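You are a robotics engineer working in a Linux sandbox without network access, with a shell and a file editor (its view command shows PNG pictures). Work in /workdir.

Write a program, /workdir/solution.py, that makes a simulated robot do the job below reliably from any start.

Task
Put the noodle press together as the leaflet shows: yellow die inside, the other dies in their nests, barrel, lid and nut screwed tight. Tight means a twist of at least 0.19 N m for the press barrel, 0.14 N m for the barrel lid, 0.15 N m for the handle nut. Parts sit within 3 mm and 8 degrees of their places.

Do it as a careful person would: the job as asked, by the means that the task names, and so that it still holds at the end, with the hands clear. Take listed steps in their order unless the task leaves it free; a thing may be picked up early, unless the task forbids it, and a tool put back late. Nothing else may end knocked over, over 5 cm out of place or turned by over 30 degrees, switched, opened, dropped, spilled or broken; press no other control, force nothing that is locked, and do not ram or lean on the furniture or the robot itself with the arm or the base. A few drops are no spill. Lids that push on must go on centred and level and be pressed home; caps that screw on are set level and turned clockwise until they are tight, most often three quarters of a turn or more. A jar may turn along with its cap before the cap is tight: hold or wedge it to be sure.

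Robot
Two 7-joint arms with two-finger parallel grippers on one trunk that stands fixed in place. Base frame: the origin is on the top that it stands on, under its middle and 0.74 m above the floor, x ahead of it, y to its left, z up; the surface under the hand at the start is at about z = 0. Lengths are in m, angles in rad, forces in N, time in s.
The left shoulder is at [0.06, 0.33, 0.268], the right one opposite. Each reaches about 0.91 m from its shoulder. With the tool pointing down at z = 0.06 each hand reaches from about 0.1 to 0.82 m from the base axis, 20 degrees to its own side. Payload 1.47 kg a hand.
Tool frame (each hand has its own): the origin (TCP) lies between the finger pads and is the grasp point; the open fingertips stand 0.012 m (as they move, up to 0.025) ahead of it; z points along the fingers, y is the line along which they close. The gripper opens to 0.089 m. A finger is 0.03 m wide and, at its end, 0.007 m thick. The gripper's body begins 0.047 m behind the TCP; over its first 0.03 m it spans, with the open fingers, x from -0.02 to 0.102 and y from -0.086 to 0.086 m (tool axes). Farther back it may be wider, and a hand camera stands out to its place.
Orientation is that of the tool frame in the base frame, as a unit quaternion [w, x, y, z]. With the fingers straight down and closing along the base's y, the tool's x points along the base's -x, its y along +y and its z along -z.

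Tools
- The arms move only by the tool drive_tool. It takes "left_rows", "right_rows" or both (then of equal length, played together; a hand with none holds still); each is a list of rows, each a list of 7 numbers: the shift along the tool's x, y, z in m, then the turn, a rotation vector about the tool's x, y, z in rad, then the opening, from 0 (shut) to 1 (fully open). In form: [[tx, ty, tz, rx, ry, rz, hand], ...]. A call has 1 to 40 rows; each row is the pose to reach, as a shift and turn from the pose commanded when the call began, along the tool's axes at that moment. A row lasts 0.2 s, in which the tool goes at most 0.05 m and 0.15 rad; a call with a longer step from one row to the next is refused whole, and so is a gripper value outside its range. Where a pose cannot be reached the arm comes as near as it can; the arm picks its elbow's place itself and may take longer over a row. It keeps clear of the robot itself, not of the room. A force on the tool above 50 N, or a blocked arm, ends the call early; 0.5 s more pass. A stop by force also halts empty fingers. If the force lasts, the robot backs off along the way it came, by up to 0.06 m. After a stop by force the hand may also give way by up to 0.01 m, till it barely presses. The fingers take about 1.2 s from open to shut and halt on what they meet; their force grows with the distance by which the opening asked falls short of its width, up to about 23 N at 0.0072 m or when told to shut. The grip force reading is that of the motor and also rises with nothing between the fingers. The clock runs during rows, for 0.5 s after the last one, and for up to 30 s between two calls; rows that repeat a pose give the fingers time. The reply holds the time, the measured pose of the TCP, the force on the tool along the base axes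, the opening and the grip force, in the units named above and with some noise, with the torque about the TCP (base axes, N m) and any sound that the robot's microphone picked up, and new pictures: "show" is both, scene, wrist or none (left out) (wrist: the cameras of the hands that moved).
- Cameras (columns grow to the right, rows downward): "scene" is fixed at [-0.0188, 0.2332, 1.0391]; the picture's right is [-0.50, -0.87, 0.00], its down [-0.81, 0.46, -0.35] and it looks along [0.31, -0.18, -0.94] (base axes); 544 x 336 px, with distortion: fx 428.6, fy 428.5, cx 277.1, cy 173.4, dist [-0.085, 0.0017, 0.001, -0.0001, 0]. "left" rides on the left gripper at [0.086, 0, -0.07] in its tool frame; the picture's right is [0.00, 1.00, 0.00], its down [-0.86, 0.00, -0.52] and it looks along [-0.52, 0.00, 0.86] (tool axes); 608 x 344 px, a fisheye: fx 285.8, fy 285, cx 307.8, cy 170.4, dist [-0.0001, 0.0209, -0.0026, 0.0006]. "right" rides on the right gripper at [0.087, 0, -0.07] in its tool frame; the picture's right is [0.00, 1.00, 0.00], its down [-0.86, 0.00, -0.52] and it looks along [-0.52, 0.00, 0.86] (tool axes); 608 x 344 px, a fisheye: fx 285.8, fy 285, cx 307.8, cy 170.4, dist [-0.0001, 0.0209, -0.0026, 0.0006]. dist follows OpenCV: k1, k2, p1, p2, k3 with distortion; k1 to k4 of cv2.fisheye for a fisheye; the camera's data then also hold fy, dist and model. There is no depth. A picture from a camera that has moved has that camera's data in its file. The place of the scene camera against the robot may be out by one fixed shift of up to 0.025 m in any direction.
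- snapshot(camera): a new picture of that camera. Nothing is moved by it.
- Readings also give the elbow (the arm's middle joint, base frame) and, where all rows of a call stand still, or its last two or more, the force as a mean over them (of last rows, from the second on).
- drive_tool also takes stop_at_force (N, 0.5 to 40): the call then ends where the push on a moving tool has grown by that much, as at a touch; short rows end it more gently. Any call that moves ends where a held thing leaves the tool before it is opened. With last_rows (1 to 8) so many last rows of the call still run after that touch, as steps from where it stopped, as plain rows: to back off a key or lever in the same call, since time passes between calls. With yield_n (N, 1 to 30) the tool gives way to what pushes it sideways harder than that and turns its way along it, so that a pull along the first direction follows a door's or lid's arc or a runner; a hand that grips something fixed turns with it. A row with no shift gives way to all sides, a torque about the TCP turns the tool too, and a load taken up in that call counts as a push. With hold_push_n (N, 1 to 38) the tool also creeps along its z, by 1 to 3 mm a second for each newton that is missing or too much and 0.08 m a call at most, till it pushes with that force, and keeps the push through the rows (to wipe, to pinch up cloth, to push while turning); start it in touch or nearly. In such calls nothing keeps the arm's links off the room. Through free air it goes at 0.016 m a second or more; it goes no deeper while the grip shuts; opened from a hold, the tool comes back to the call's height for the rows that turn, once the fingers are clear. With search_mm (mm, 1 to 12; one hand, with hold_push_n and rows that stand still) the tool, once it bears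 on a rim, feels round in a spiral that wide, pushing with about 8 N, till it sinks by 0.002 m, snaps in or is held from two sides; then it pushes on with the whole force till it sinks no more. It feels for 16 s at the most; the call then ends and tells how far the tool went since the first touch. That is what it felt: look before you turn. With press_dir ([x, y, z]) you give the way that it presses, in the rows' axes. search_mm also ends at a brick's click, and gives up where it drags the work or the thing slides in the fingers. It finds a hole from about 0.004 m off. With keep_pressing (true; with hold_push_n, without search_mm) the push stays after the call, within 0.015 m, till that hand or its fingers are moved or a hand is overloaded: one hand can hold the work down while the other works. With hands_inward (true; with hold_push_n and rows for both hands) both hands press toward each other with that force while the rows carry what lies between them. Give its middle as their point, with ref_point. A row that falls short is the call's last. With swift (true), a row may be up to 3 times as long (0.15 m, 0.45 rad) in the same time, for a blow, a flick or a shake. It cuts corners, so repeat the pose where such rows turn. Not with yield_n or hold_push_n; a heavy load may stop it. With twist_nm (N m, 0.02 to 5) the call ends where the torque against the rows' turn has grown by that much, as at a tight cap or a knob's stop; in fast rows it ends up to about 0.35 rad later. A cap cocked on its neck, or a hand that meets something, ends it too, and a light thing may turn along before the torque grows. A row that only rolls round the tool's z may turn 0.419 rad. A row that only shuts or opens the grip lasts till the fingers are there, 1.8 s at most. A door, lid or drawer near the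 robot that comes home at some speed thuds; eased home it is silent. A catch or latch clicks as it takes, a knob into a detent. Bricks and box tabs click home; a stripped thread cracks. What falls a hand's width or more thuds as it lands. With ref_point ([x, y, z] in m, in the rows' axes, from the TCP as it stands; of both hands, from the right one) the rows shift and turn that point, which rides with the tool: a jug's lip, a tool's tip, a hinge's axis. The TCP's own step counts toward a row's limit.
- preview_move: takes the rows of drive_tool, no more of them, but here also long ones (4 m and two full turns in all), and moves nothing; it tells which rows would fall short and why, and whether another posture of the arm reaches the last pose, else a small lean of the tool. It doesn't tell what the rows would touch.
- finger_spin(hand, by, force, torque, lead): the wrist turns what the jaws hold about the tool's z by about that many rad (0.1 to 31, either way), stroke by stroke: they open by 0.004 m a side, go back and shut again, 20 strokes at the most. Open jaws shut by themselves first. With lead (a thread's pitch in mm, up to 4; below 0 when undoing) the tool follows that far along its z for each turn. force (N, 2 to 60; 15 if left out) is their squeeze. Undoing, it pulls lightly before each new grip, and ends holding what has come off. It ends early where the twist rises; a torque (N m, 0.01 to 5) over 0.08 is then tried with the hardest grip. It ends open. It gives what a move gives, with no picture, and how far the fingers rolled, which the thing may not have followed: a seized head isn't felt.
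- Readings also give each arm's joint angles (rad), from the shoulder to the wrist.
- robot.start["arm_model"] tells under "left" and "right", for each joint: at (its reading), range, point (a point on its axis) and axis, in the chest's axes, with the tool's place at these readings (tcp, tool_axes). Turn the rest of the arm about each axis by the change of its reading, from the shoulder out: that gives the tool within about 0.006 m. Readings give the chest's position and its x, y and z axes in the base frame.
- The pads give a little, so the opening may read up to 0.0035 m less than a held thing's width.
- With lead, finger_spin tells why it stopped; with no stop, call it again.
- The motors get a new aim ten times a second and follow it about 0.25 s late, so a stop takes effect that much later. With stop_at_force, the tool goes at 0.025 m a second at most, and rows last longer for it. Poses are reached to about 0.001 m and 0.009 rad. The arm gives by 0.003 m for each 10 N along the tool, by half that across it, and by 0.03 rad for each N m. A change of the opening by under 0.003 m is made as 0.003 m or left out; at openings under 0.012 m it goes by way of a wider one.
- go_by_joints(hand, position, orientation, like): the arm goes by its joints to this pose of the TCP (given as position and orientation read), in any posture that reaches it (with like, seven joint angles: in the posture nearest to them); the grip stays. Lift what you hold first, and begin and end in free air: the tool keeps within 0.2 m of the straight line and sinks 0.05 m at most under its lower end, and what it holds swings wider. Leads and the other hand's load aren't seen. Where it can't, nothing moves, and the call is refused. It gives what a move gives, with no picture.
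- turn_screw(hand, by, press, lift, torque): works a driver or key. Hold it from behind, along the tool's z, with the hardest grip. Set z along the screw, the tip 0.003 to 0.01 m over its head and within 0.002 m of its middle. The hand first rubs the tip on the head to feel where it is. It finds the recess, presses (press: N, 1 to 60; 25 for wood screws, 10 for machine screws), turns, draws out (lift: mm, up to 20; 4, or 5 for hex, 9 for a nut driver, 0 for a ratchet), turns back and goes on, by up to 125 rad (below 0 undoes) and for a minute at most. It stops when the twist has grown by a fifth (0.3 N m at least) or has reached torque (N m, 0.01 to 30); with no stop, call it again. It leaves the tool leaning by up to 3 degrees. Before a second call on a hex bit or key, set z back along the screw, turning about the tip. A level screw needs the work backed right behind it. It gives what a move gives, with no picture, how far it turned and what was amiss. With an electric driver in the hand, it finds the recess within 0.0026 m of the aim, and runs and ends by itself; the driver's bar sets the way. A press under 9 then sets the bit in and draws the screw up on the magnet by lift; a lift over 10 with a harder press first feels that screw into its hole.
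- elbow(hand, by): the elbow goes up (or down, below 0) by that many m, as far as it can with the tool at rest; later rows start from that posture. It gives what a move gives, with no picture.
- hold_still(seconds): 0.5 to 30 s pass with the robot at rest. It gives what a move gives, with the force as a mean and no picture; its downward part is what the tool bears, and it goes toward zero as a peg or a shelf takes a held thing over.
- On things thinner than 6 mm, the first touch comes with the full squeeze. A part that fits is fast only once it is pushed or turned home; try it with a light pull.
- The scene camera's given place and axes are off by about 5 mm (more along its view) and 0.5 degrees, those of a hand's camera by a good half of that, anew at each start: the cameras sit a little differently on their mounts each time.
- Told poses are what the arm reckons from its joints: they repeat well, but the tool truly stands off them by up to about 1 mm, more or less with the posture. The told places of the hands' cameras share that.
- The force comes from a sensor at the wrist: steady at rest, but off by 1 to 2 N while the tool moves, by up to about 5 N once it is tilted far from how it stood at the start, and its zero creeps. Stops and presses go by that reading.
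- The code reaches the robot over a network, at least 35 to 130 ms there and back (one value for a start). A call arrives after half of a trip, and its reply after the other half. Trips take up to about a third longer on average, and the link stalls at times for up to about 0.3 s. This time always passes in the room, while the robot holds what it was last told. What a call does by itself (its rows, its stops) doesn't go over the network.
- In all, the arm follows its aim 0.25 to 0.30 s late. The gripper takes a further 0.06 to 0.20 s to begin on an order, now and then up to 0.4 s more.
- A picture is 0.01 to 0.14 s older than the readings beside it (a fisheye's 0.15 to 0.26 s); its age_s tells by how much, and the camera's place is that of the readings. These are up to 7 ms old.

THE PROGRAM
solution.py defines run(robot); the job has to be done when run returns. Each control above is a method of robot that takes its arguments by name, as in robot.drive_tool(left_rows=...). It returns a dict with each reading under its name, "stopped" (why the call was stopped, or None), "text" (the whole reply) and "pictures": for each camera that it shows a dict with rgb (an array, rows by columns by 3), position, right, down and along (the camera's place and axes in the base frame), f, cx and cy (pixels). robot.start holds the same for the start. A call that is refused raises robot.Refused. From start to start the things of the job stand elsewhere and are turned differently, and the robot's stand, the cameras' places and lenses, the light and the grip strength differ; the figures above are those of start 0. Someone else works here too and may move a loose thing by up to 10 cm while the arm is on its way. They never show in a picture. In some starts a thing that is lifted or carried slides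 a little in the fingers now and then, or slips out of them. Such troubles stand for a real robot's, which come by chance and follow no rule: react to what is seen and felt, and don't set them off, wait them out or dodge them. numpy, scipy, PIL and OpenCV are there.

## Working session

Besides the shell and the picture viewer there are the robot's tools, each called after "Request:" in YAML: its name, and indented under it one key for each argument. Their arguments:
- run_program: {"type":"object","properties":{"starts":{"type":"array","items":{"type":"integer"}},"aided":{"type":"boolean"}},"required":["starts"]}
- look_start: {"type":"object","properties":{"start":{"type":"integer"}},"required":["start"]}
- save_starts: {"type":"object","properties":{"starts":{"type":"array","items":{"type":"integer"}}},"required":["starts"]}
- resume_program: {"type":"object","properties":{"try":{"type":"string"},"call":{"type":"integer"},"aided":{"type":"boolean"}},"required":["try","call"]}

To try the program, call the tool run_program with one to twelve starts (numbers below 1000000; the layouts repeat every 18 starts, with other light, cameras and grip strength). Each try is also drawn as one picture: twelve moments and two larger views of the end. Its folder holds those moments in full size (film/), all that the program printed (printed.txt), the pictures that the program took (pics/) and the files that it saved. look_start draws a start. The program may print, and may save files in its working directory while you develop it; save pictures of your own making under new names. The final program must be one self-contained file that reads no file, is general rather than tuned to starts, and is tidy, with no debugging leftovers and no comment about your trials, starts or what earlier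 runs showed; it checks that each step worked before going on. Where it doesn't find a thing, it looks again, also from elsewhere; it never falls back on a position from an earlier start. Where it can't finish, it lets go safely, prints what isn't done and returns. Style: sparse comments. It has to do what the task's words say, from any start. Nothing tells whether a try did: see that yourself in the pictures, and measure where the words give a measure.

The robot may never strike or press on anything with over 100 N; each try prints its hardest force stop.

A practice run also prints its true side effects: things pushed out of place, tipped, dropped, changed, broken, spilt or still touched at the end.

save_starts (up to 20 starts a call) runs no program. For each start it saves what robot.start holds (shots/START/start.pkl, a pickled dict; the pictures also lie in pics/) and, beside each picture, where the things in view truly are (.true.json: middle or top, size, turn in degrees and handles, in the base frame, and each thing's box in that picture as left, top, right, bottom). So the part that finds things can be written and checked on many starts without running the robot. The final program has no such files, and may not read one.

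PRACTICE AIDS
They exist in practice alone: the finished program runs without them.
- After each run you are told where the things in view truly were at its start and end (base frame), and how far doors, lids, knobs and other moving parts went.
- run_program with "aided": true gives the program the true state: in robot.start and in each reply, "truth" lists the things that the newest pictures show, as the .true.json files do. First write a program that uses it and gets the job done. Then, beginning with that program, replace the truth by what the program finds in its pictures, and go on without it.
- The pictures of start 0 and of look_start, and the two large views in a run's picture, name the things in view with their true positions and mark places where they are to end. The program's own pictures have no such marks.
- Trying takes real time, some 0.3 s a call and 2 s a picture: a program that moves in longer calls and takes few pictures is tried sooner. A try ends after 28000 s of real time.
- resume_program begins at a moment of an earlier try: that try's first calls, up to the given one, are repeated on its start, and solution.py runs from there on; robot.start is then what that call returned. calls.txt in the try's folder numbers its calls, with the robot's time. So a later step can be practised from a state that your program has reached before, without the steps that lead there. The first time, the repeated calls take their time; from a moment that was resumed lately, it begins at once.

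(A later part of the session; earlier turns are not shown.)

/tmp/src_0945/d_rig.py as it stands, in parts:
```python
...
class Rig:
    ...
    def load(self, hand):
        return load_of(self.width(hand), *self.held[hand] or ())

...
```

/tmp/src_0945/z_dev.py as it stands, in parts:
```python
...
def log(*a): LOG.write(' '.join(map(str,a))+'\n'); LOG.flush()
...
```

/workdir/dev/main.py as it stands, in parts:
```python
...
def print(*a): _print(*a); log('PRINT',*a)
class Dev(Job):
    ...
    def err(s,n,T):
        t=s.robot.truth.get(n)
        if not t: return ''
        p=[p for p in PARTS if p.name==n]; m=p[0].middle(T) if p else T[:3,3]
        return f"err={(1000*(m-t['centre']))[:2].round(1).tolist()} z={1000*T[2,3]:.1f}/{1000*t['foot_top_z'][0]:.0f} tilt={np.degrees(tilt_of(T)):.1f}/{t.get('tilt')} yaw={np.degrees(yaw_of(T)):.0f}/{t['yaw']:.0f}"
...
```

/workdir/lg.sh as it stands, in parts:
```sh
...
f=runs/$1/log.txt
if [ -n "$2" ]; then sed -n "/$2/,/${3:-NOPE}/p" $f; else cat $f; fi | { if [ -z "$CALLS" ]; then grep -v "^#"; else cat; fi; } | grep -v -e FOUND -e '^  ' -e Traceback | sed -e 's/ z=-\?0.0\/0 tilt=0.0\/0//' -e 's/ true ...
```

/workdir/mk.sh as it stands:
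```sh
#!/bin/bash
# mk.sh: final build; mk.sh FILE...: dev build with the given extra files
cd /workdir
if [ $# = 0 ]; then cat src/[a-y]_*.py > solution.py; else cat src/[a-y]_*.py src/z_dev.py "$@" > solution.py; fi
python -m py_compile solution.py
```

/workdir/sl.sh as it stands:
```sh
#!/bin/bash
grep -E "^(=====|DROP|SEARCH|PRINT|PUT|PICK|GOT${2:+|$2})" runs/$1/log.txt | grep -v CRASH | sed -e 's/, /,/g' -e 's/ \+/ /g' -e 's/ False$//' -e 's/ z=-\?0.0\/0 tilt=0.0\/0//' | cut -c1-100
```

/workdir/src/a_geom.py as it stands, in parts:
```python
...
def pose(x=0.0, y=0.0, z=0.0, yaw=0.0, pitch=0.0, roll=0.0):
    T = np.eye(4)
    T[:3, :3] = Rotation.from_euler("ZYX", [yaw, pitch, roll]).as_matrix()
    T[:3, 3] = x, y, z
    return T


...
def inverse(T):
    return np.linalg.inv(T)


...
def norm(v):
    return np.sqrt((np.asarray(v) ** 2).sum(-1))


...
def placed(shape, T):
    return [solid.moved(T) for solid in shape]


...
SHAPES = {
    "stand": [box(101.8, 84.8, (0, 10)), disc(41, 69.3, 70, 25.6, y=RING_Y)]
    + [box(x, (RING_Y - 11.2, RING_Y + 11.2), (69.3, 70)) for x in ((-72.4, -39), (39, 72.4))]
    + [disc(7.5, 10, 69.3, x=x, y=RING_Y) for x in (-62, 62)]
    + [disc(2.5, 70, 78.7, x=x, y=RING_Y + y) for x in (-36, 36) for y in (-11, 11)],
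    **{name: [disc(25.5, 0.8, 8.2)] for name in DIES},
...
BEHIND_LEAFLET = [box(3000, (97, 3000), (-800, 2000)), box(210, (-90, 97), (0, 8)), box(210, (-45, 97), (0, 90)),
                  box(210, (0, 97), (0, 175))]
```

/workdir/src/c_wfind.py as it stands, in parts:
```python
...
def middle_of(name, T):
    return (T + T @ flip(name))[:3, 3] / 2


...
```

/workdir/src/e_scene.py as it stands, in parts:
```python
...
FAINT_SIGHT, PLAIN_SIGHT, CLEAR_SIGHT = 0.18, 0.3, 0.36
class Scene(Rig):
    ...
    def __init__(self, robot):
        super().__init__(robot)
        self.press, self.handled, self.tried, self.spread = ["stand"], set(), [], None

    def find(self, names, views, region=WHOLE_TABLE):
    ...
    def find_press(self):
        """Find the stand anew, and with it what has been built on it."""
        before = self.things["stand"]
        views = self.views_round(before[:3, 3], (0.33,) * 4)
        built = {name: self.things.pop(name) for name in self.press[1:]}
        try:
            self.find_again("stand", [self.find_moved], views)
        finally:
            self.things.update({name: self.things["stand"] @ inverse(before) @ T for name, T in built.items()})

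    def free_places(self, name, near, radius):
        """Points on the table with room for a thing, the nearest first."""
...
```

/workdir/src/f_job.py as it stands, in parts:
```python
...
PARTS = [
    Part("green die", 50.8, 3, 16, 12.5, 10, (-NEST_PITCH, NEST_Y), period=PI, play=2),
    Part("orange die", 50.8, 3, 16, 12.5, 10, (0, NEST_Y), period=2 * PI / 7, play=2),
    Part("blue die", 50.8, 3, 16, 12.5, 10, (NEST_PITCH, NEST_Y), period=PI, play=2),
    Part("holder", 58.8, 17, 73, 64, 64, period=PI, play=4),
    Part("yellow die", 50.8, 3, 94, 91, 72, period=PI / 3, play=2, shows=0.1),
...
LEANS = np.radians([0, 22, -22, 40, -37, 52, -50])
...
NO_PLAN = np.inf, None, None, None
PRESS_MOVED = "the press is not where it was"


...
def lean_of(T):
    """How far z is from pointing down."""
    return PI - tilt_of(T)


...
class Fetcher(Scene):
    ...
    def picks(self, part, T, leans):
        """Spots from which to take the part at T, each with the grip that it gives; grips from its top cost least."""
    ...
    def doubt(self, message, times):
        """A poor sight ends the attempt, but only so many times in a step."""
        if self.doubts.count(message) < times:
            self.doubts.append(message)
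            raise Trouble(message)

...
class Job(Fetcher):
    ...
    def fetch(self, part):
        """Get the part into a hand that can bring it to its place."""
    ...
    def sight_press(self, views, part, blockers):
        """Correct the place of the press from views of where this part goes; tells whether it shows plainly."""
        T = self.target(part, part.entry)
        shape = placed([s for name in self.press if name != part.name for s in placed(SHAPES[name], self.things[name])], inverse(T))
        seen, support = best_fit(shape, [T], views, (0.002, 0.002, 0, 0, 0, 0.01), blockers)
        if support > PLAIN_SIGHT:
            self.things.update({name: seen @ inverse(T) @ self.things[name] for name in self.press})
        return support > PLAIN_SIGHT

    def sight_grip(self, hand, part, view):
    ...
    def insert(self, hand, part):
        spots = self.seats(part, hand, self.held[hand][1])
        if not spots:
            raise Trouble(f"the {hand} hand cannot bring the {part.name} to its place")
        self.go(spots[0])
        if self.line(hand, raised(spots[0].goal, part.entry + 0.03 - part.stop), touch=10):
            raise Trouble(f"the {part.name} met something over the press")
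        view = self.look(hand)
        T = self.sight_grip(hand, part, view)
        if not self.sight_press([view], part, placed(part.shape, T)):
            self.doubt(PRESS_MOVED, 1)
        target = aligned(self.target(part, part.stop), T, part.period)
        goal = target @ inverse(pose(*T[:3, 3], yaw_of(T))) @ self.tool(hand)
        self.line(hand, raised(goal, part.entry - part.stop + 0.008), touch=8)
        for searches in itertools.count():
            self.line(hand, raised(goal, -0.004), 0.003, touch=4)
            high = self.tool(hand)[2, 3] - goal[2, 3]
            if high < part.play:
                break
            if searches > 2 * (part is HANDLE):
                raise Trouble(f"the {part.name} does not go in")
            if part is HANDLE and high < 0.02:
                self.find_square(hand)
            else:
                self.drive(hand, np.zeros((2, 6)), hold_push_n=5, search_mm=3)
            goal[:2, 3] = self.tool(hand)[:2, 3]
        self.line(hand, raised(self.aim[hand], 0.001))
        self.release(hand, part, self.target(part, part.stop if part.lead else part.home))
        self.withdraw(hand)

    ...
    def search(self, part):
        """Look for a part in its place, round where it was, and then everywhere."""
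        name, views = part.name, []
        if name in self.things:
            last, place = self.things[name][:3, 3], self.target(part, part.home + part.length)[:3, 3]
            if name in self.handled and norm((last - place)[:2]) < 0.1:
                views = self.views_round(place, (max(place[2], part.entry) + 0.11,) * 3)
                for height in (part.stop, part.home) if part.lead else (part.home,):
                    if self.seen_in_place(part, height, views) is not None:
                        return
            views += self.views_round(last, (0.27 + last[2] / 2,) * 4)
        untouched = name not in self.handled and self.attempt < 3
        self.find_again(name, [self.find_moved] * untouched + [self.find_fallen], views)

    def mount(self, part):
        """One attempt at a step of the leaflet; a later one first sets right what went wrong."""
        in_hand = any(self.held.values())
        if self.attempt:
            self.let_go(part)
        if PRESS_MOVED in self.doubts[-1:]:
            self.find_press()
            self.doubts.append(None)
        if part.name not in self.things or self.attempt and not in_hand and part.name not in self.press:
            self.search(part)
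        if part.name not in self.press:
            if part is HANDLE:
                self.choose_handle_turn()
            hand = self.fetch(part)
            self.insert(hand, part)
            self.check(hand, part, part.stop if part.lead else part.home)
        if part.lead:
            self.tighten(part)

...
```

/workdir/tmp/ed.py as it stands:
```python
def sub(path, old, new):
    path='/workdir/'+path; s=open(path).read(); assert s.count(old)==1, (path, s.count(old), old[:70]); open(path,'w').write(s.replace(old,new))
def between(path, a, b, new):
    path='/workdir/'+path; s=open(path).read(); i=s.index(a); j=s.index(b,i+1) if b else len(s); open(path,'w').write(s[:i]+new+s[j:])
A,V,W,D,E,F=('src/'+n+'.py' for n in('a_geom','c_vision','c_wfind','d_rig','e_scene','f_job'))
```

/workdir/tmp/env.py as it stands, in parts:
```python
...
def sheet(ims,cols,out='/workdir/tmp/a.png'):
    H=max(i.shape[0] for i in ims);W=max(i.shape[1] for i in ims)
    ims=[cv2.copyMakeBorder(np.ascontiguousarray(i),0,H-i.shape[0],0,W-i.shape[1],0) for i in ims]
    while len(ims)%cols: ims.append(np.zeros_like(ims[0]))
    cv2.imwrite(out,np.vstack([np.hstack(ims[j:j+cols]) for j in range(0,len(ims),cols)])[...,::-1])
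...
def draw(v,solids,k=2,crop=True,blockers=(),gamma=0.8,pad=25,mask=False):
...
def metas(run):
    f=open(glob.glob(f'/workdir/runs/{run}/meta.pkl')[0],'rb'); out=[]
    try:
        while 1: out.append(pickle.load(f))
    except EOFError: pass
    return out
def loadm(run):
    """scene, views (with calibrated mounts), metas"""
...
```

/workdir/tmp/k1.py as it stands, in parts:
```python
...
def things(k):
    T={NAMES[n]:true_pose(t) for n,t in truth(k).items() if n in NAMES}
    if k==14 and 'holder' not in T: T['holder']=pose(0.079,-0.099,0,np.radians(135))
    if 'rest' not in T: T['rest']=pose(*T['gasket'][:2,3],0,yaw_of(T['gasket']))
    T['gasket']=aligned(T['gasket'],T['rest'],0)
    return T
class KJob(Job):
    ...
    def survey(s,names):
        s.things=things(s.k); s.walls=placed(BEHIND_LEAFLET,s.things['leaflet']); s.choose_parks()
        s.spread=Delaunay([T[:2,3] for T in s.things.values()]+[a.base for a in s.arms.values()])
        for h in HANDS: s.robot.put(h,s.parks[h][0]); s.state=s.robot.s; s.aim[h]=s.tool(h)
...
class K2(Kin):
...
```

Request:
resume_program:
  try: "037_start13"
  call: 137
  aided: true

```text
start 13: the program ran to its end; ended at 391 s after 28 calls; force stops 0; side effects: none; picture: runs/040_start13/film.png
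truly, at the start (base frame, m): press stand middle [0.41, 0.03, 0.04], turned -71.0 degrees; thin noodle die middle [0.243, 0.147, 0.005], turned 163.0 degrees; flat noodle die middle [0.322, 0.266, 0.005], turned 147.0 degrees; thick noodle die middle [0.236, 0.349, 0.005], turned 43.0 degrees; wide noodle die middle [0.426, 0.21, 0.005], turned 107.0 degrees; die holder middle [0.257, 0.552, 0.015], turned 130.0 degrees; barrel gasket middle [0.448, 0.438, 0.017], turned -113.0 degrees; press plunger middle [0.559, -0.301, 0.066], turned 123.0 degrees; buffer ring middle [0.245, -0.046, 0.006], turned 55.0 degrees; press handle middle [0.437, -0.397, 0.008], turned -97.0 degrees; press barrel middle [0.464, -0.149, 0.028], turned 14.0 degrees; barrel lid middle [0.221, -0.142, 0.009], turned -41.0 degrees; handle nut middle [0.244, -0.234, 0.009], turned -81.0 degrees; leaflet middle [0.658, 0.039, 0.133], turned -91.0 degrees; wooden rest middle [0.448, 0.438, 0.007], turned -113.0 degrees
truly, at the end (base frame, m): press stand middle [0.41, 0.03, 0.04], turned -71.0 degrees; thin noodle die middle [0.243, 0.147, 0.005], turned 163.0 degrees; flat noodle die middle [0.322, 0.266, 0.005], turned 147.0 degrees; thick noodle die middle [0.236, 0.349, 0.005], turned 43.0 degrees; wide noodle die middle [0.426, 0.21, 0.005], turned 107.0 degrees; die holder middle [0.257, 0.552, 0.015], turned 130.0 degrees; barrel gasket middle [0.448, 0.438, 0.017], turned -113.0 degrees; press plunger middle [0.559, -0.301, 0.066], turned 123.0 degrees; buffer ring middle [0.245, -0.046, 0.006], turned 55.0 degrees; press handle middle [0.402, -0.394, 0.008], turned -148.0 degrees; press barrel middle [0.464, -0.149, 0.028], turned 14.0 degrees; barrel lid middle [0.221, -0.142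, 0.009], turned -41.0 degrees; handle nut middle [0.244, -0.234, 0.009], turned -81.0 degrees
{'name': 'press handle', 'centre': [0.402, -0.394, 0.008], 'size': [0.12, 0.024, 0.016], 'yaw': -148.0, 'tilt': 180, 'foot_top_z': [0.0, 0.016]}
```

```bash
cd /workdir && sed -n '/^SEARCH nut.*tilt=90/,/^PUT/p' runs/037_start13/log.txt | grep -E "^(SIGHT|PICK|PRINT|CLOSE|#.*stop_at)" | sed -e 's/, /,/g' -e 's/ q7=.*Tz=[-0-9.]*//' -e "s/'stop_at_force'/sf/" -e 's/ now lies.*//' | cut -c1-150 | head -20; cat > tmp/t.py <<'E'
exec(open('/workdir/tmp/env.py').read())
r,V,M=loadm('037_start13')
ms=[m for m in M if m['meta']=='sight nut' and abs(m['things']['nut'][2,2])<0.3 and m['n']>620][:6]; byn={v.n:v for v in V}
sheet([cv2.resize(draw(byn[m['n']+1],[placed(SHAPES['nut'],m['things']['nut'])],k=2,pad=60),(300,300)) for m in ms[1::2]],3)
E
python tmp/t.py
```

```text
PICK nut right 4.6 lean 0
SIGHT nut err=[-0.0,-0.2] z=12.4/-4 tilt=90.0/90 yaw=118/116 s=0.70
#639 drive r t=1483.1 p=[0.3787,-0.3763,0.0749] F=[-0.1,1.6,0.0] w=0.044 g=0.0 {sf: 10}  
SIGHT nut err=[0.4,-0.4] z=12.4/-4 tilt=90.0/90 yaw=116/116 s=0.77
#641 drive r t=1486.5 p=[0.3788,-0.3767,0.0394] F=[0.0,1.5,1.2] w=0.044 g=0.2 {sf: 8} stopped in row 9 (right hand): FORCE
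PRINT the fingers met something on the way to the nut
CLOSE nut s=0.41 4 [ 0.379 -0.376  0.013] tilt 90 up
PICK nut right 5.0 lean 0
SIGHT nut err=[0.9,0.2] z=12.6/-4 tilt=90.0/90 yaw=-63/116 s=0.72
#667 drive r t=1577.5 p=[0.3794,-0.3763,0.0749] F=[0.0,1.6,-0.1] w=0.044 g=0.2 {sf: 10}  
SIGHT nut err=[0.9,-0.0] z=12.6/-4 tilt=90.0/90 yaw=-64/116 s=0.75
#669 drive r t=1580.9 p=[0.3796,-0.3759,0.0391] F=[0.2,1.4,-0.1] w=0.044 g=0.0 {sf: 8} stopped in row 9 (right hand): FORCE
PRINT the fingers met something on the way to the nut
CLOSE nut s=0.39 4 [ 0.379 -0.376  0.014] tilt 87 up
CLOSE nut s=0.16 4 [ 0.577 -0.166  0.011] tilt 70 up
CLOSE nut s=0.11 4 [ 0.238 -0.14   0.024] tilt 87 up
CLOSE nut s=0.04 4 [ 0.254 -0.166  0.021] tilt 4 over
PICK nut right 5.4 lean 0
SIGHT nut err=[-0.4,-0.5] z=12.4/-4 tilt=90.0/90 yaw=113/116 s=0.66
#763 drive r t=1786.0 p=[0.3779,-0.3768,0.0751] F=[0.2,1.3,0.2] w=0.044 g=0.3 {sf: 10}  
```

View /workdir/tmp/a.png

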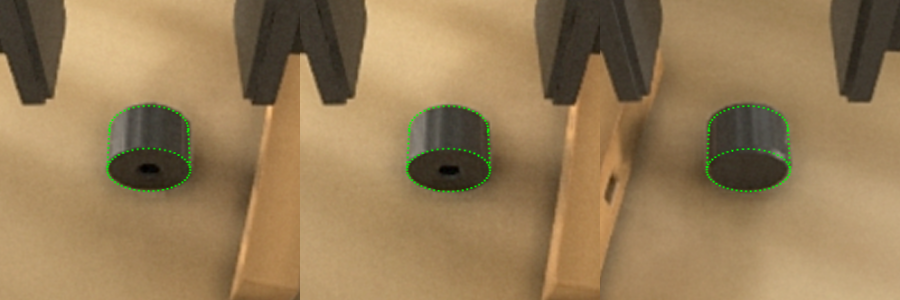

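```bash
cd /workdir && grep -h "^PRESS" runs/03[0135]_*/log.txt | grep -o " s=[0-9.]*" | cut -c4- | sort -n | awk '{a[NR]=$1} END{print NR, a[1],a[2],a[3],a[5],a[10],a[int(NR/10)],a[int(NR/2)]}'; awk '{l=length($0); if(l>120)a++; if(l>130)b++; if(l>140)c++} END{print a,b,c}' src/[a-y]_*.py; python -m pyflakes solution.py 2>&1 | head -3; python -m black --version 2>&1 | head -1; grep -n "" src/f_job.py | sed -n '/def find_press/,+3p' | head
```

```text
624 0.42 0.42 0.43 0.44 0.45 0.50 0.57
52 15 3
python3.13: No module named pyflakes
python3.13: No module named black
```

```bash
cd /workdir && python - <<'E'
exec(open('tmp/ed.py').read())
sub(F,'''PRESS_MOVED = "the press is not where it was"
''','')
sub(F,'self.doubt(PRESS_MOVED, 1)','self.doubt("the press is not where it was", 1)')
sub(F,'''        if PRESS_MOVED in self.doubts[-1:]:
            self.find_press()
            self.doubts.append(None)
''','''        if self.press_lost:
            self.find_press()
''')
sub(F,'''        if support > PLAIN_SIGHT:
            self.things.update({name: seen @ inverse(T) @ self.things[name] for name in self.press})
        return support > PLAIN_SIGHT
''','''        self.press_lost = support < PLAIN_SIGHT
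        if not self.press_lost:
            self.things.update({name: seen @ inverse(T) @ self.things[name] for name in self.press})
        return not self.press_lost
''')
sub(F,'''norm((last - place)[:2]) < 0.1:''','''norm((last - place)[:2]) < 0.12:''')
sub(E,'''        self.press, self.handled, self.tried, self.spread = ["stand"], set(), [], None
''','''        self.press, self.press_lost = ["stand"], False
        self.handled, self.tried, self.spread = set(), [], None
''')
sub(E,'''        before = self.things["stand"]
        views =''','''        before, self.press_lost = self.things["stand"], False
        views =''')
E
cat > dev/shift.py <<'E'

class Shift(Dev):
    """test harness: spoils the program's belief of the press's place at some steps"""
    def spoil(s,tag):
        if tag in SPOIL and not s.attempt:
            S=s.things['stand']; a=np.random.default_rng(s.robot.n).uniform(0,7); M=S@pose(0.06*np.cos(a),0.06*np.sin(a),0,0.4)@inverse(S); log('SPOIL',tag)
            for n in s.press: s.things[n]=M@s.things[n]
    def insert(s,h,p): s.spoil(p.name); return super().insert(h,p)
    def tighten(s,p): s.spoil('t'+p.name); return super().tighten(p)
    def find_press(s):
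        try: super().find_press()
        finally: log('SEARCH press',s.err('stand',s.things['stand']))
Dev=Shift
SPOIL=('orange die','gasket','tbarrel','buffer ring','nut')
E
./mk.sh dev/main.py dev/shift.py
```

```text
(no output)
```

Request:
run_program:
  starts: [100,101,105]
  aided: true

```text
start 100: the program ran to its end; ended at 2067 s after 765 calls; force stops 0; side effects: none; picture: runs/041_start100/film.png
truly, at the start (base frame, m): press stand middle [0.394, 0.181, 0.04], turned -59.0 degrees; thin noodle die middle [0.499, 0.411, 0.005], turned -86.0 degrees; flat noodle die middle [0.194, 0.224, 0.005], turned -35.0 degrees; thick noodle die middle [0.395, 0.404, 0.005], turned -75.0 degrees; wide noodle die middle [0.285, 0.369, 0.005], turned -57.0 degrees; die holder middle [0.119, 0.465, 0.015], turned 128.0 degrees; barrel gasket middle [0.255, 0.574, 0.017], turned -124.0 degrees; press plunger middle [0.319, -0.165, 0.066], turned 80.0 degrees; buffer ring middle [0.199, 0.155, 0.006], turned 7.0 degrees; press handle middle [0.278, -0.323, 0.008], turned -158.0 degrees; press barrel middle [0.205, 0.06, 0.028], turned 100.0 degrees; barrel lid middle [0.327, -0.05, 0.009], turned -69.0 degrees; handle nut middle [0.245, -0.24, 0.009], turned -49.0 degrees; leaflet middle [0.643, 0.109, 0.133], turned -91.0 degrees; wooden rest middle [0.255, 0.574, 0.007], turned -124.0 degrees
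truly, at the end (base frame, m): press stand middle [0.394, 0.181, 0.04], turned -59.0 degrees; flat noodle die middle [0.319, 0.211, 0.015], turned 120.0 degrees; thick noodle die middle [0.352, 0.156, 0.015], turned -164.0 degrees; wide noodle die middle [0.384, 0.1, 0.015], turned -59.0 degrees; die holder middle [0.426, 0.199, 0.079], turned -58.0 degrees; buffer ring middle [0.425, 0.199, 0.177], turned 109.0 degrees; press handle middle [0.425, 0.199, 0.195], turned 119.0 degrees; press barrel middle [0.426, 0.199, 0.126], turned 29.0 degrees; barrel lid middle [0.426, 0.199, 0.162], turned 155.0 degrees; handle nut middle [0.425, 0.199, 0.211], turned -104.0 degrees; wooden rest middle [0.256, 0.574, 0.007], turned -124.0 degrees
the press is not where it was
the press is not where it was
no hand gets at the barrel
the right hand cannot bring the buffer ring to its place
the press is not where it was
the nut is not where it was
no free way for the left arm
the press is put together

start 101: the program ran to its end; ended at 3817 s after 1846 calls; force stops 0; side effects: none; picture: runs/041_start101/film.png
truly, at the start (base frame, m): press stand middle [0.401, -0.102, 0.04], turned 4.0 degrees; thin noodle die middle [0.205, -0.043, 0.005], turned 44.0 degrees; flat noodle die middle [0.495, 0.198, 0.005], turned -103.0 degrees; thick noodle die middle [0.526, 0.045, 0.005], turned -101.0 degrees; wide noodle die middle [0.425, 0.105, 0.005], turned -32.0 degrees; die holder middle [0.131, 0.199, 0.015], turned -79.0 degrees; barrel gasket middle [0.259, 0.155, 0.017], turned -106.0 degrees; press plunger middle [0.267, -0.588, 0.066], turned -155.0 degrees; buffer ring middle [0.465, -0.364, 0.006], turned 104.0 degrees; press handle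 middle [0.269, -0.263, 0.008], turned 16.0 degrees; press barrel middle [0.358, -0.418, 0.028], turned -165.0 degrees; barrel lid middle [0.474, -0.621, 0.009], turned 105.0 degrees; handle nut middle [0.291, -0.494, 0.009], turned -80.0 degrees; leaflet middle [0.648, -0.219, 0.133], turned -94.0 degrees; wooden rest middle [0.259, 0.155, 0.007], turned -106.0 degrees
truly, at the end (base frame, m): press stand middle [0.401, -0.102, 0.04], turned 4.0 degrees; thin noodle die middle [0.205, -0.043, 0.005], turned 44.0 degrees; flat noodle die middle [0.34, -0.155, 0.015], turned 3.0 degrees; thick noodle die middle [0.46, -0.211, 0.005], turned 67.0 degrees; wide noodle die middle [0.425, 0.105, 0.005], turned -32.0 degrees; die holder middle [0.131, 0.199, 0.015], turned -79.0 degrees; barrel gasket middle [0.259, 0.155, 0.017], turned -106.0 degrees; press plunger middle [0.267, -0.588, 0.066], turned -155.0 degrees; buffer ring middle [0.465, -0.364, 0.006], turned 104.0 degrees; press handle middle [0.269, -0.263, 0.008], turned 16.0 degrees; press barrel middle [0.358, -0.418, 0.028], turned -165.0 degrees; barrel lid middle [0.474, -0.621, 0.009], turned 105.0 degrees; handle nut middle [0.291, -0.494, 0.009], turned -80.0 degrees
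the orange die met something over the press
the orange die is not where it was
the orange die slipped out
a viewpoint was left out: the right arm left its way (None)
a viewpoint was left out: the right arm left its way (None)
the orange die is not to be seen
the orange die is not to be seen
the orange die is not to be seen
the orange die is not to be seen
the orange die is not to be seen
no hand gets at the orange die
no hand gets at the orange die
the fingers met something on the way to the orange die
the fingers met something on the way to the orange die
not done: orange die, blue die, holder, yellow die, gasket, barrel, plunger, lid, buffer ring, handle, nut

start 105: the program ran to its end; ended at 2137 s after 798 calls; force stops 0; side effects: none; picture: runs/041_start105/film.png
truly, at the start (base frame, m): press stand middle [0.354, -0.004, 0.04], turned -177.0 degrees; thin noodle die middle [0.169, 0.137, 0.005], turned 14.0 degrees; flat noodle die middle [0.403, 0.264, 0.005], turned 96.0 degrees; thick noodle die middle [0.208, 0.258, 0.005], turned -150.0 degrees; wide noodle die middle [0.362, 0.171, 0.005], turned 150.0 degrees; die holder middle [0.258, 0.357, 0.015], turned -161.0 degrees; barrel gasket middle [0.407, 0.374, 0.017], turned -96.0 degrees; press plunger middle [0.184, -0.161, 0.066], turned 146.0 degrees; buffer ring middle [0.363, -0.224, 0.006], turned 8.0 degrees; press handle middle [0.305, -0.319, 0.008], turned 120.0 degrees; press barrel middle [0.479, -0.357, 0.028], turned 49.0 degrees; barrel lid middle [0.159, 0.008, 0.009], turned 40.0 degrees; handle nut middle [0.266, -0.151, 0.009], turned -137.0 degrees; wooden rest middle [0.407, 0.374, 0.007], turned -96.0 degrees; leaflet middle [0.623, -0.081,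 0.133], turned -91.0 degrees
truly, at the end (base frame, m): press stand middle [0.354, -0.004, 0.04], turned -177.0 degrees; flat noodle die middle [0.415, 0.048, 0.015], turned 3.0 degrees; thick noodle die middle [0.351, 0.045, 0.015], turned 30.0 degrees; wide noodle die middle [0.288, 0.042, 0.015], turned -178.0 degrees; die holder middle [0.356, -0.041, 0.079], turned 3.0 degrees; press handle middle [0.356, -0.042, 0.195], turned 2.0 degrees; press barrel middle [0.356, -0.041, 0.126], turned 119.0 degrees; barrel lid middle [0.356, -0.041, 0.162], turned 151.0 degrees; handle nut middle [0.356, -0.042, 0.211], turned -78.0 degrees
the press is not where it was
the press is not where it was
the barrel does not seem to sit in its place
the lid is not where it was
the press is not where it was
the press is not where it was
the press is put together
```

```bash
cd /workdir; ./sl.sh 041_start101 "SPOIL|CLOSE|PRESS" | sed -n '/== orange/,$p' | sed 's/orange die/O/' | awk '!/^CLOSE/ || n++<14' | head -50; echo; ./sl.sh 041_start100 "SPOIL|CLOSE" | sed -n '/== barrel/,/== plunger/p'; ./sl.sh 041_start100 "SPOIL|CLOSE" | sed -n '/== nut/,$p'
```

```text
===== O call 80 cpu 42
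PICK O left 0.3 lean 0
SPOIL O
PRINT the O met something over the press
PUT O 0.3 [ 0.4902 -0.1799 0.0311]
PICK O left 0.4 lean 0
PRINT the O is not where it was
CLOSE O s=0.59 4 [ 0.49 -0.189 0.013] tilt 21 up
SEARCH O err=[0.0,0.6] z=9.6/0 tilt=20.5/21 yaw=-10/-166
PICK O right 0.5 lean 21
PUT O 0.3 [ 0.4601 -0.2102 0.032 ]
PRINT the O slipped out
CLOSE O s=0.09 4 [ 0.474 -0.182 0.031] tilt 81 up
CLOSE O s=0.09 3 [ 0.572 -0.335 0.008] tilt 39 up
CLOSE O s=0.16 3 [ 0.572 -0.351 0.02 ] tilt 18 up
CLOSE O s=0.11 4 [ 0.472 -0.183 0.021] tilt 108 over
CLOSE O s=0.05 4 [ 0.505 -0.131 0.007] tilt 80 up
PRINT a viewpoint was left out: the right arm left its way (None)
PRINT a viewpoint was left out: the right arm left its way (None)
CLOSE O s=0.09 4 [ 0.474 -0.18 0.019] tilt 100 over
CLOSE O s=0.11 3 [ 0.572 -0.354 0.017] tilt 26 up
CLOSE O s=0.04 4 [ 0.508 -0.145 0.004] tilt 79 over
SEARCH O err=[-8.5,-63.5] z=0.0/15 tilt=0.0/180 yaw=0/20
PRINT the O is not to be seen
CLOSE O s=0.05 4 [ 0.483 -0.175 0. ] tilt 111 up
CLOSE O s=0.07 4 [ 0.476 -0.181 0.012] tilt 69 up
CLOSE O s=0.04 4 [ 0.502 -0.154 -0.001] tilt 68 over
CLOSE O s=0.08 4 [ 0.481 -0.176 0.011] tilt 91 up
CLOSE O s=0.04 4 [ 0.499 -0.154 -0.001] tilt 60 over
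SEARCH O err=[-8.5,-63.5] z=0.0/15 tilt=0.0/180 yaw=0/20
PRINT the O is not to be seen
SEARCH O err=[-8.5,-63.5] z=0.0/15 tilt=0.0/180 yaw=0/20
PRINT the O is not to be seen
SEARCH O err=[-8.5,-63.5] z=0.0/15 tilt=0.0/180 yaw=0/20
PRINT the O is not to be seen
SEARCH O err=[-8.5,-63.5] z=0.0/15 tilt=0.0/180 yaw=0/20
PRINT the O is not to be seen
SEARCH O err=[90.6,-169.0] z=8.0/15 tilt=8.7/180 yaw=93/20
PRINT no hand gets at the O
SEARCH O err=[90.6,-167.5] z=8.1/15 tilt=3.1/180 yaw=102/20
PRINT no hand gets at the O
SEARCH O err=[-0.3,0.6] z=24.5/15 tilt=171.3/180 yaw=5/20
PICK O left 4.8 lean 44
PUT O 5.0 [0.5044 0.1356 0.0412]
PICK O right 2.1 lean 22
PUT O 4.5 [ 0.4628 -0.2032 0.0498]
PICK O right 2.4 lean 37
PUT O 1.3 [ 0.466 -0.2246 0.022 ]
PICK O right 0.4 lean 0
PRINT the fingers met something on the way to the O

===== barrel call 295 cpu 114
PRINT no hand gets at the barrel
CLOSE barrel s=0.07 4 [0.399 0.183 0.059] tilt 104 up
CLOSE barrel s=0.08 4 [0.464 0.212 0.09 ] tilt 68 up
CLOSE barrel s=0.10 4 [0.456 0.165 0.121] tilt 164 up
CLOSE barrel s=0.14 4 [0.428 0.201 0.101] tilt 84 up
SEARCH barrel err=[-0.9,-2.1] z=27.4/0 tilt=90.0/90 yaw=-171/100
PICK barrel right 1.9 lean 22
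PUT barrel 0.9 [0.2573 0.057 0.0492]
PICK barrel right 0.2 lean 0
===== tighten barrel call 437
===== plunger call 467 cpu 173
===== nut call 632 cpu 200
PICK nut left 0.3 lean 0
PRINT the nut is not where it was
SEARCH nut err=[1.1,-1.3] yaw=-3/-49
PICK nut left 1.1 lean 22
PUT nut 0.3 [ 0.3675 -0.211 0.0379]
PICK nut left 0.4 lean 0
===== tighten nut call 685
PRINT no free way for the left arm
PRINT the press is put together
```

```bash
cd /workdir && cat > tmp/k5.py <<'E'
"""k5.py RUN NOTE [nth]: replay fetch planning from a dev run's note"""
import sys; args=sys.argv[1:]; __name__='x'
exec(open('/workdir/tmp/k1.py').read()); PART={p.name:p for p in PARTS}
def job_at(RUN,note,nth=0):
    M=metas(RUN); m=[m for m in M if m['meta']==note][nth]; k=int(RUN.split('start')[1])%18
    kin=K2(k); st=pickle.load(open(f'runs/{RUN}/views.pkl','rb')); kin.start=dict(kin.start,arm_model=st['arm_model'])
    j=KJob(kin); j.k=k; j.out=[]; j.survey([]); j.things=dict(m['things']); j.press=list(m['press']); j.walls=placed(BEHIND_LEAFLET,j.things['leaflet'])
    j.spread=Delaunay([T[:2,3] for T in M[0]['things'].values()]+[a.base for a in j.arms.values()]); return j
if args:
    j=job_at(args[0],args[1],int(args[2]) if args[2:] else 0); p=PART[args[1].split(' ',1)[1]]; T=j.things[p.name]
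    print(middle_of(p.name,T),T[:3,2],[(s.hand,round(s.cost,1),round(np.degrees(lean_of(s.goal)))) for s,g in j.picks(p,T,LEANS)])
    print(np.array(j.free_places(p.name,T[:3,3],0.04)).round(2).tolist())
    try: j.fetch(p)
    except Trouble as e: print(e)
    print(j.out)
E
export OMP_NUM_THREADS=1; python tmp/k5.py 041_start100 "place barrel" 0;  python tmp/k5.py 041_start100 "searched barrel" 0; sed -n '/===== barrel/,/^PRINT/p' runs/041_start100/log.txt | cut -c1-120
```

```text
[0.636 0.336 0.027] [-0.871 -0.491  0.   ] []
[[0.46, 0.42], [0.37, 0.45], [0.49, 0.33], [0.46, 0.0], [0.37, 0.36], [0.25, 0.06], [0.46, -0.09], [0.16, 0.0], [0.28, 0.36], [0.22, -0.06], [0.25, 0.45], [0.16, -0.12], [0.16, 0.09]]
no hand gets at the barrel
['no sweep']
[0.204 0.058 0.027] [-0.155  0.988  0.   ] [('right', np.float64(1.4), 22), ('right', np.float64(1.8), 22), ('right', np.float64(2.2), 0), ('right', np.float64(2.4), 0), ('left', np.float64(2.5), 0), ('left', np.float64(2.6), 0), ('left', np.float64(3.4), 22), ('right', np.float64(3.6), 22), ('right', np.float64(3.6), 22), ('left', np.float64(3.6), 22), ('left', np.float64(3.7), 22), ('left', np.float64(4.4), 22), ('left', np.float64(4.6), 37), ('left', np.float64(5.0), 40), ('right', np.float64(5.1), 40), ('right', np.float64(5.2), 37), ('right', np.float64(6.2), 52), ('left', np.float64(6.3), 52)]
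[[0.16, 0.0], [0.25, 0.06], [0.22, -0.06], [0.43, -0.12], [0.46, -0.03], [0.16, -0.12], [0.16, 0.09], [0.37, 0.45], [0.46, 0.42], [0.31, 0.39], [0.49, 0.33], [0.25, 0.45]]
['barrel:r1.4/22', '>0.8[0.17 0.  ]', 'barrel:r0.2']
===== barrel call 295 cpu 114
PRINT no hand gets at the barrel
```

```bash
cd /workdir && cat mk.sh && wc -l src/*.py && ls -t tries 2>/dev/null | head; ls
```

```text
#!/bin/bash
# mk.sh: final build; mk.sh FILE...: dev build with the given extra files
cd /workdir
if [ $# = 0 ]; then cat src/[a-y]_*.py > solution.py; else cat src/[a-y]_*.py src/z_dev.py "$@" > solution.py; fi
python -m py_compile solution.py
  181 src/a_geom.py
  147 src/b_arm.py
  223 src/c_vision.py
  270 src/c_wfind.py
  283 src/d_rig.py
  174 src/e_scene.py
  521 src/f_job.py
   34 src/z_dev.py
 1833 total
__pycache__
base.py
dev
exp.py
explib.py
gather.py
gather2.py
kin0.py
layouts.py
lg.sh
mk.sh
pics
rs.sh
runs
sheet.py
shots
sl.sh
solution.py
src
start0
tmp
vis0.py
```

```bash
cd /workdir && cat src/e_scene.py
```

```text
# ---------------------------------------------------------------- knowing where things are

WHOLE_TABLE = (0.33, 0), (0.6, 0.9)
FAINT_SIGHT, PLAIN_SIGHT, CLEAR_SIGHT = 0.18, 0.3, 0.36


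class Scene(Rig):
    """A rig that looks for the things and keeps track of them."""

    def __init__(self, robot):
        super().__init__(robot)
        self.press, self.press_lost = ["stand"], False
        self.handled, self.tried, self.spread = set(), [], None

    def find(self, names, views, region=WHOLE_TABLE):
        """Note where these views show the named things, lying as they were laid out; gives those not seen."""
        beneath = ["rest"] * ("gasket" in names)
        found = Plan(views, *region).find(names, self.solids(names + beneath) + self.walls)
        self.things.update(found)
        if "gasket" in found:
            x, y = found["gasket"][:2, 3]
            rest = best_fit(SHAPES["rest"], [pose(x, y, 0, yaw) for yaw in turns(32)[:16]], best_views(views, np.array([x, y, 0.01])),
                            ON_TABLE, self.solids(["rest"]))[0]
            self.things.update(rest=rest, gasket=aligned(found["gasket"], rest, 0))
        return [name for name in names if name not in found]

    def views_from(self, stations, hands=HANDS):
        """A picture from each station that an arm can reach; a station is a list of tool poses, any of which will do."""
        best = {}
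        for hand in hands:
            for spot in self.spots(hand, np.concatenate(stations), np.zeros(3), self.load(hand)):
                station = spot.index // len(stations[0])
                best[station] = min(spot, best.get(station, spot), key=lambda s: s.cost)
        views = []
        for hand in hands:
            for station in sorted(k for k in best if best[k].hand == hand):
                try:
                    self.go(best[station])
                    views.append(self.look(hand))
                except Trouble as trouble:
                    print("a viewpoint was left out:", trouble)
        return views

    def views_round(self, point, heights, hands=HANDS):
        """Pictures of one place, from as many sides as there are heights."""
        return self.views_from([[downward((*point[:2], z), side + turn) for turn in (0, -0.4, 0.4)]
                                for side, z in zip(turns(len(heights)), heights)], hands)

    def views_of_table(self, rows):
        """Pictures from rows (distance before the leaflet, places along the table, heading, lean)."""
        return self.views_from([[self.things["leaflet"] @ downward((along, -before - shift, 0.33), heading, lean) for shift in (0, -0.05, 0.05)]
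                                for before, places, heading, lean in rows for along in places])

    def note_wall(self, views):
        """The leaflet stands with its back to the wall."""
        self.walls = []
        if self.find(["leaflet"], views):
            return False
        self.walls = placed(BEHIND_LEAFLET, self.things["leaflet"])
        self.choose_parks()
        return True

    def find_wall(self):
        """Until the wall is known, the hands only rise, draw in and turn on the spot."""
        views = [self.view(hand) for hand in HANDS]
        for turn in (0, 0.7, -1.4):
            for hand in HANDS:
                self.jaws(hand, 0)
                tool = self.aim[hand]
                inward = self.arms[hand].base - tool[:2, 3]
                shift = np.r_[inward * max(1 - 0.36 / norm(inward), 0), max(0.36 - tool[2, 3], 0)]
                self.line(hand, shifted(tool, shift) @ pose(yaw=turn))
                views.append(self.look(hand))
            if self.note_wall(views):
                return views
        raise Trouble("the leaflet is not to be seen")

    def calibrate(self):
        """Correct each camera's mount from pictures of the stand; gives those pictures."""
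        views = []
        for hand in HANDS[::-1]:
            own = self.views_round(self.things["stand"][:3, 3], (0.18, 0.25, 0.18, 0.25), [hand])
            if len(own) > 1:
                fit(SHAPES["stand"], self.things["stand"], own, (0.01, 0.01, 0.0005, 0.002, 0.002, 0.05),
                    reaches=(8, 5, 3, 2, 1.5), mount=self.mounts[hand])
            views += own
        if views:
            self.things["stand"] = fit(SHAPES["stand"], self.things["stand"], views, ON_TABLE)[0]
        return views

    def sweeps(self):
        """Pictures of the whole table, then of its borders."""
        places = np.array([-0.42, -0.14, 0.14, 0.42])
        yield self.views_of_table([(0.3, places, 0, 0.35), (0.3, places[::-1], PI, 0.35), (0.3, (-0.2, 0.2), -PI / 2, 0.2)])
        yield self.views_of_table([(0.15, 1.4 * places, PI / 2, 0.3), (0.5, 1.4 * places[::-1], -PI / 2, 0.4), (0.7, places, 0, 0.4)])

    def survey(self, names):
        views = self.find_wall()
        for more in self.sweeps():
            views += more
            if "stand" not in self.things and not self.find(["stand"], views):
                views += self.calibrate()
                self.things["leaflet"] = fit(SHAPES["leaflet"], self.things["leaflet"], views, ON_TABLE)[0]
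            if "stand" in self.things and not self.find([name for name in names if name not in self.things], views):
                break
        if "stand" not in self.things:
            raise Trouble("the stand is not to be seen")
        for name in names:
            if name not in self.things:
                self.find_fallen(name, views, WHOLE_TABLE)
        self.spread = Delaunay([T[:2, 3] for T in self.things.values()] + [arm.base for arm in self.arms.values()])

    def find_moved(self, name, views, region):
        """Whether the views show a thing as it was laid out; its neighbours may have moved too."""
        near = {other for other, T in self.things.items() if (np.abs(T[:2, 3] - region[0]) < np.subtract(region[1], 0.1)).all()}
        return name not in self.find(sorted(near - {"leaflet", "rest", *self.press, *self.handled} | {name}), views, region)

    def find_fallen(self, name, views, region):
        """Whether the views show a part in any attitude; the likeliest places get a close look."""
        bearers, bounds = self.solids([name, "leaflet"]), placed(SHAPES["leaflet"], self.things["leaflet"]) + self.walls
        top = max(heights_of(built, self.things[built]).max() for built in self.press)
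        best, visited = (FAINT_SIGHT, None), []
        for hint, T in Plan(views, *region).fallen(name, bearers, bounds, {0, 0.015, 0.07, round(top, 3)}):
            place = middle_of(name, T)
            if best[0] > min(CLEAR_SIGHT, 2.5 * hint) or len(visited) > 3 or any(norm(place - seen) < 0.015 for seen in visited):
                continue
            visited.append(place)
            close = self.views_round(place, (max(heights_of(name, T).max() + 0.11, TRAVEL_HEIGHT),) * 4)
            if len(close) > 1:
                score, T = free_fit(name, T, close, bearers + bounds)
                score *= 0.8 ** sum(norm(place - tried) < 0.02 for tried in self.tried)
                if score > best[0]:
                    best = score, patterned(name, T if right_way_up(name, T, close) else T @ flip(name), close)
        T = best[1]
        if T is not None:
            level = heights_of(name, T).min() < 0.004 and abs(wrap(tilt_of(T), PI / 2)) < 0.1
            self.things[name] = settled(name, T, middle_of(name, T)) if level else T
        return T is not None

    def find_again(self, name, finders, views=()):
        """Look for a thing in these views of where it was, and then everywhere."""
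        if views and any(finder(name, views, (self.things[name][:2, 3], (0.3, 0.3))) for finder in finders):
            return
        views = list(views)
        for more in self.sweeps():
            views += more
            if any(finder(name, views, WHOLE_TABLE) for finder in finders):
                return
        raise Trouble(f"the {name} is not to be seen")

    def find_press(self):
        """Find the stand anew, and with it what has been built on it."""
        before, self.press_lost = self.things["stand"], False
        views = self.views_round(before[:3, 3], (0.33,) * 4)
        built = {name: self.things.pop(name) for name in self.press[1:]}
        try:
            self.find_again("stand", [self.find_moved], views)
        finally:
            self.things.update({name: self.things["stand"] @ inverse(before) @ T for name, T in built.items()})

    def free_places(self, name, near, radius):
        """Points on the table with room for a thing, the nearest first."""
        points = np.dstack(np.meshgrid(np.arange(0.16, 0.6, 0.03), np.arange(-0.6, 0.6, 0.03), 0.005)).reshape(-1, 3)
        room = distance(self.solids([name]) + self.walls, points) - radius
        reach = np.min([norm(points[:, :2] - arm.base) for arm in self.arms.values()], 0)
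        cost = norm(points - near) + 0.4 * np.exp(-room / 0.04) + 2 * np.maximum(0.33 - reach, 0)
        usable = (room > 0.02) & (reach > 0.22) & (self.spread.find_simplex(points[:, :2]) >= 0)
        places = []
        for point in points[usable][np.argsort(cost[usable])]:
            if all(norm(point[:2] - place) > 0.08 for place in places):
                places.append(point[:2])
        return places
```

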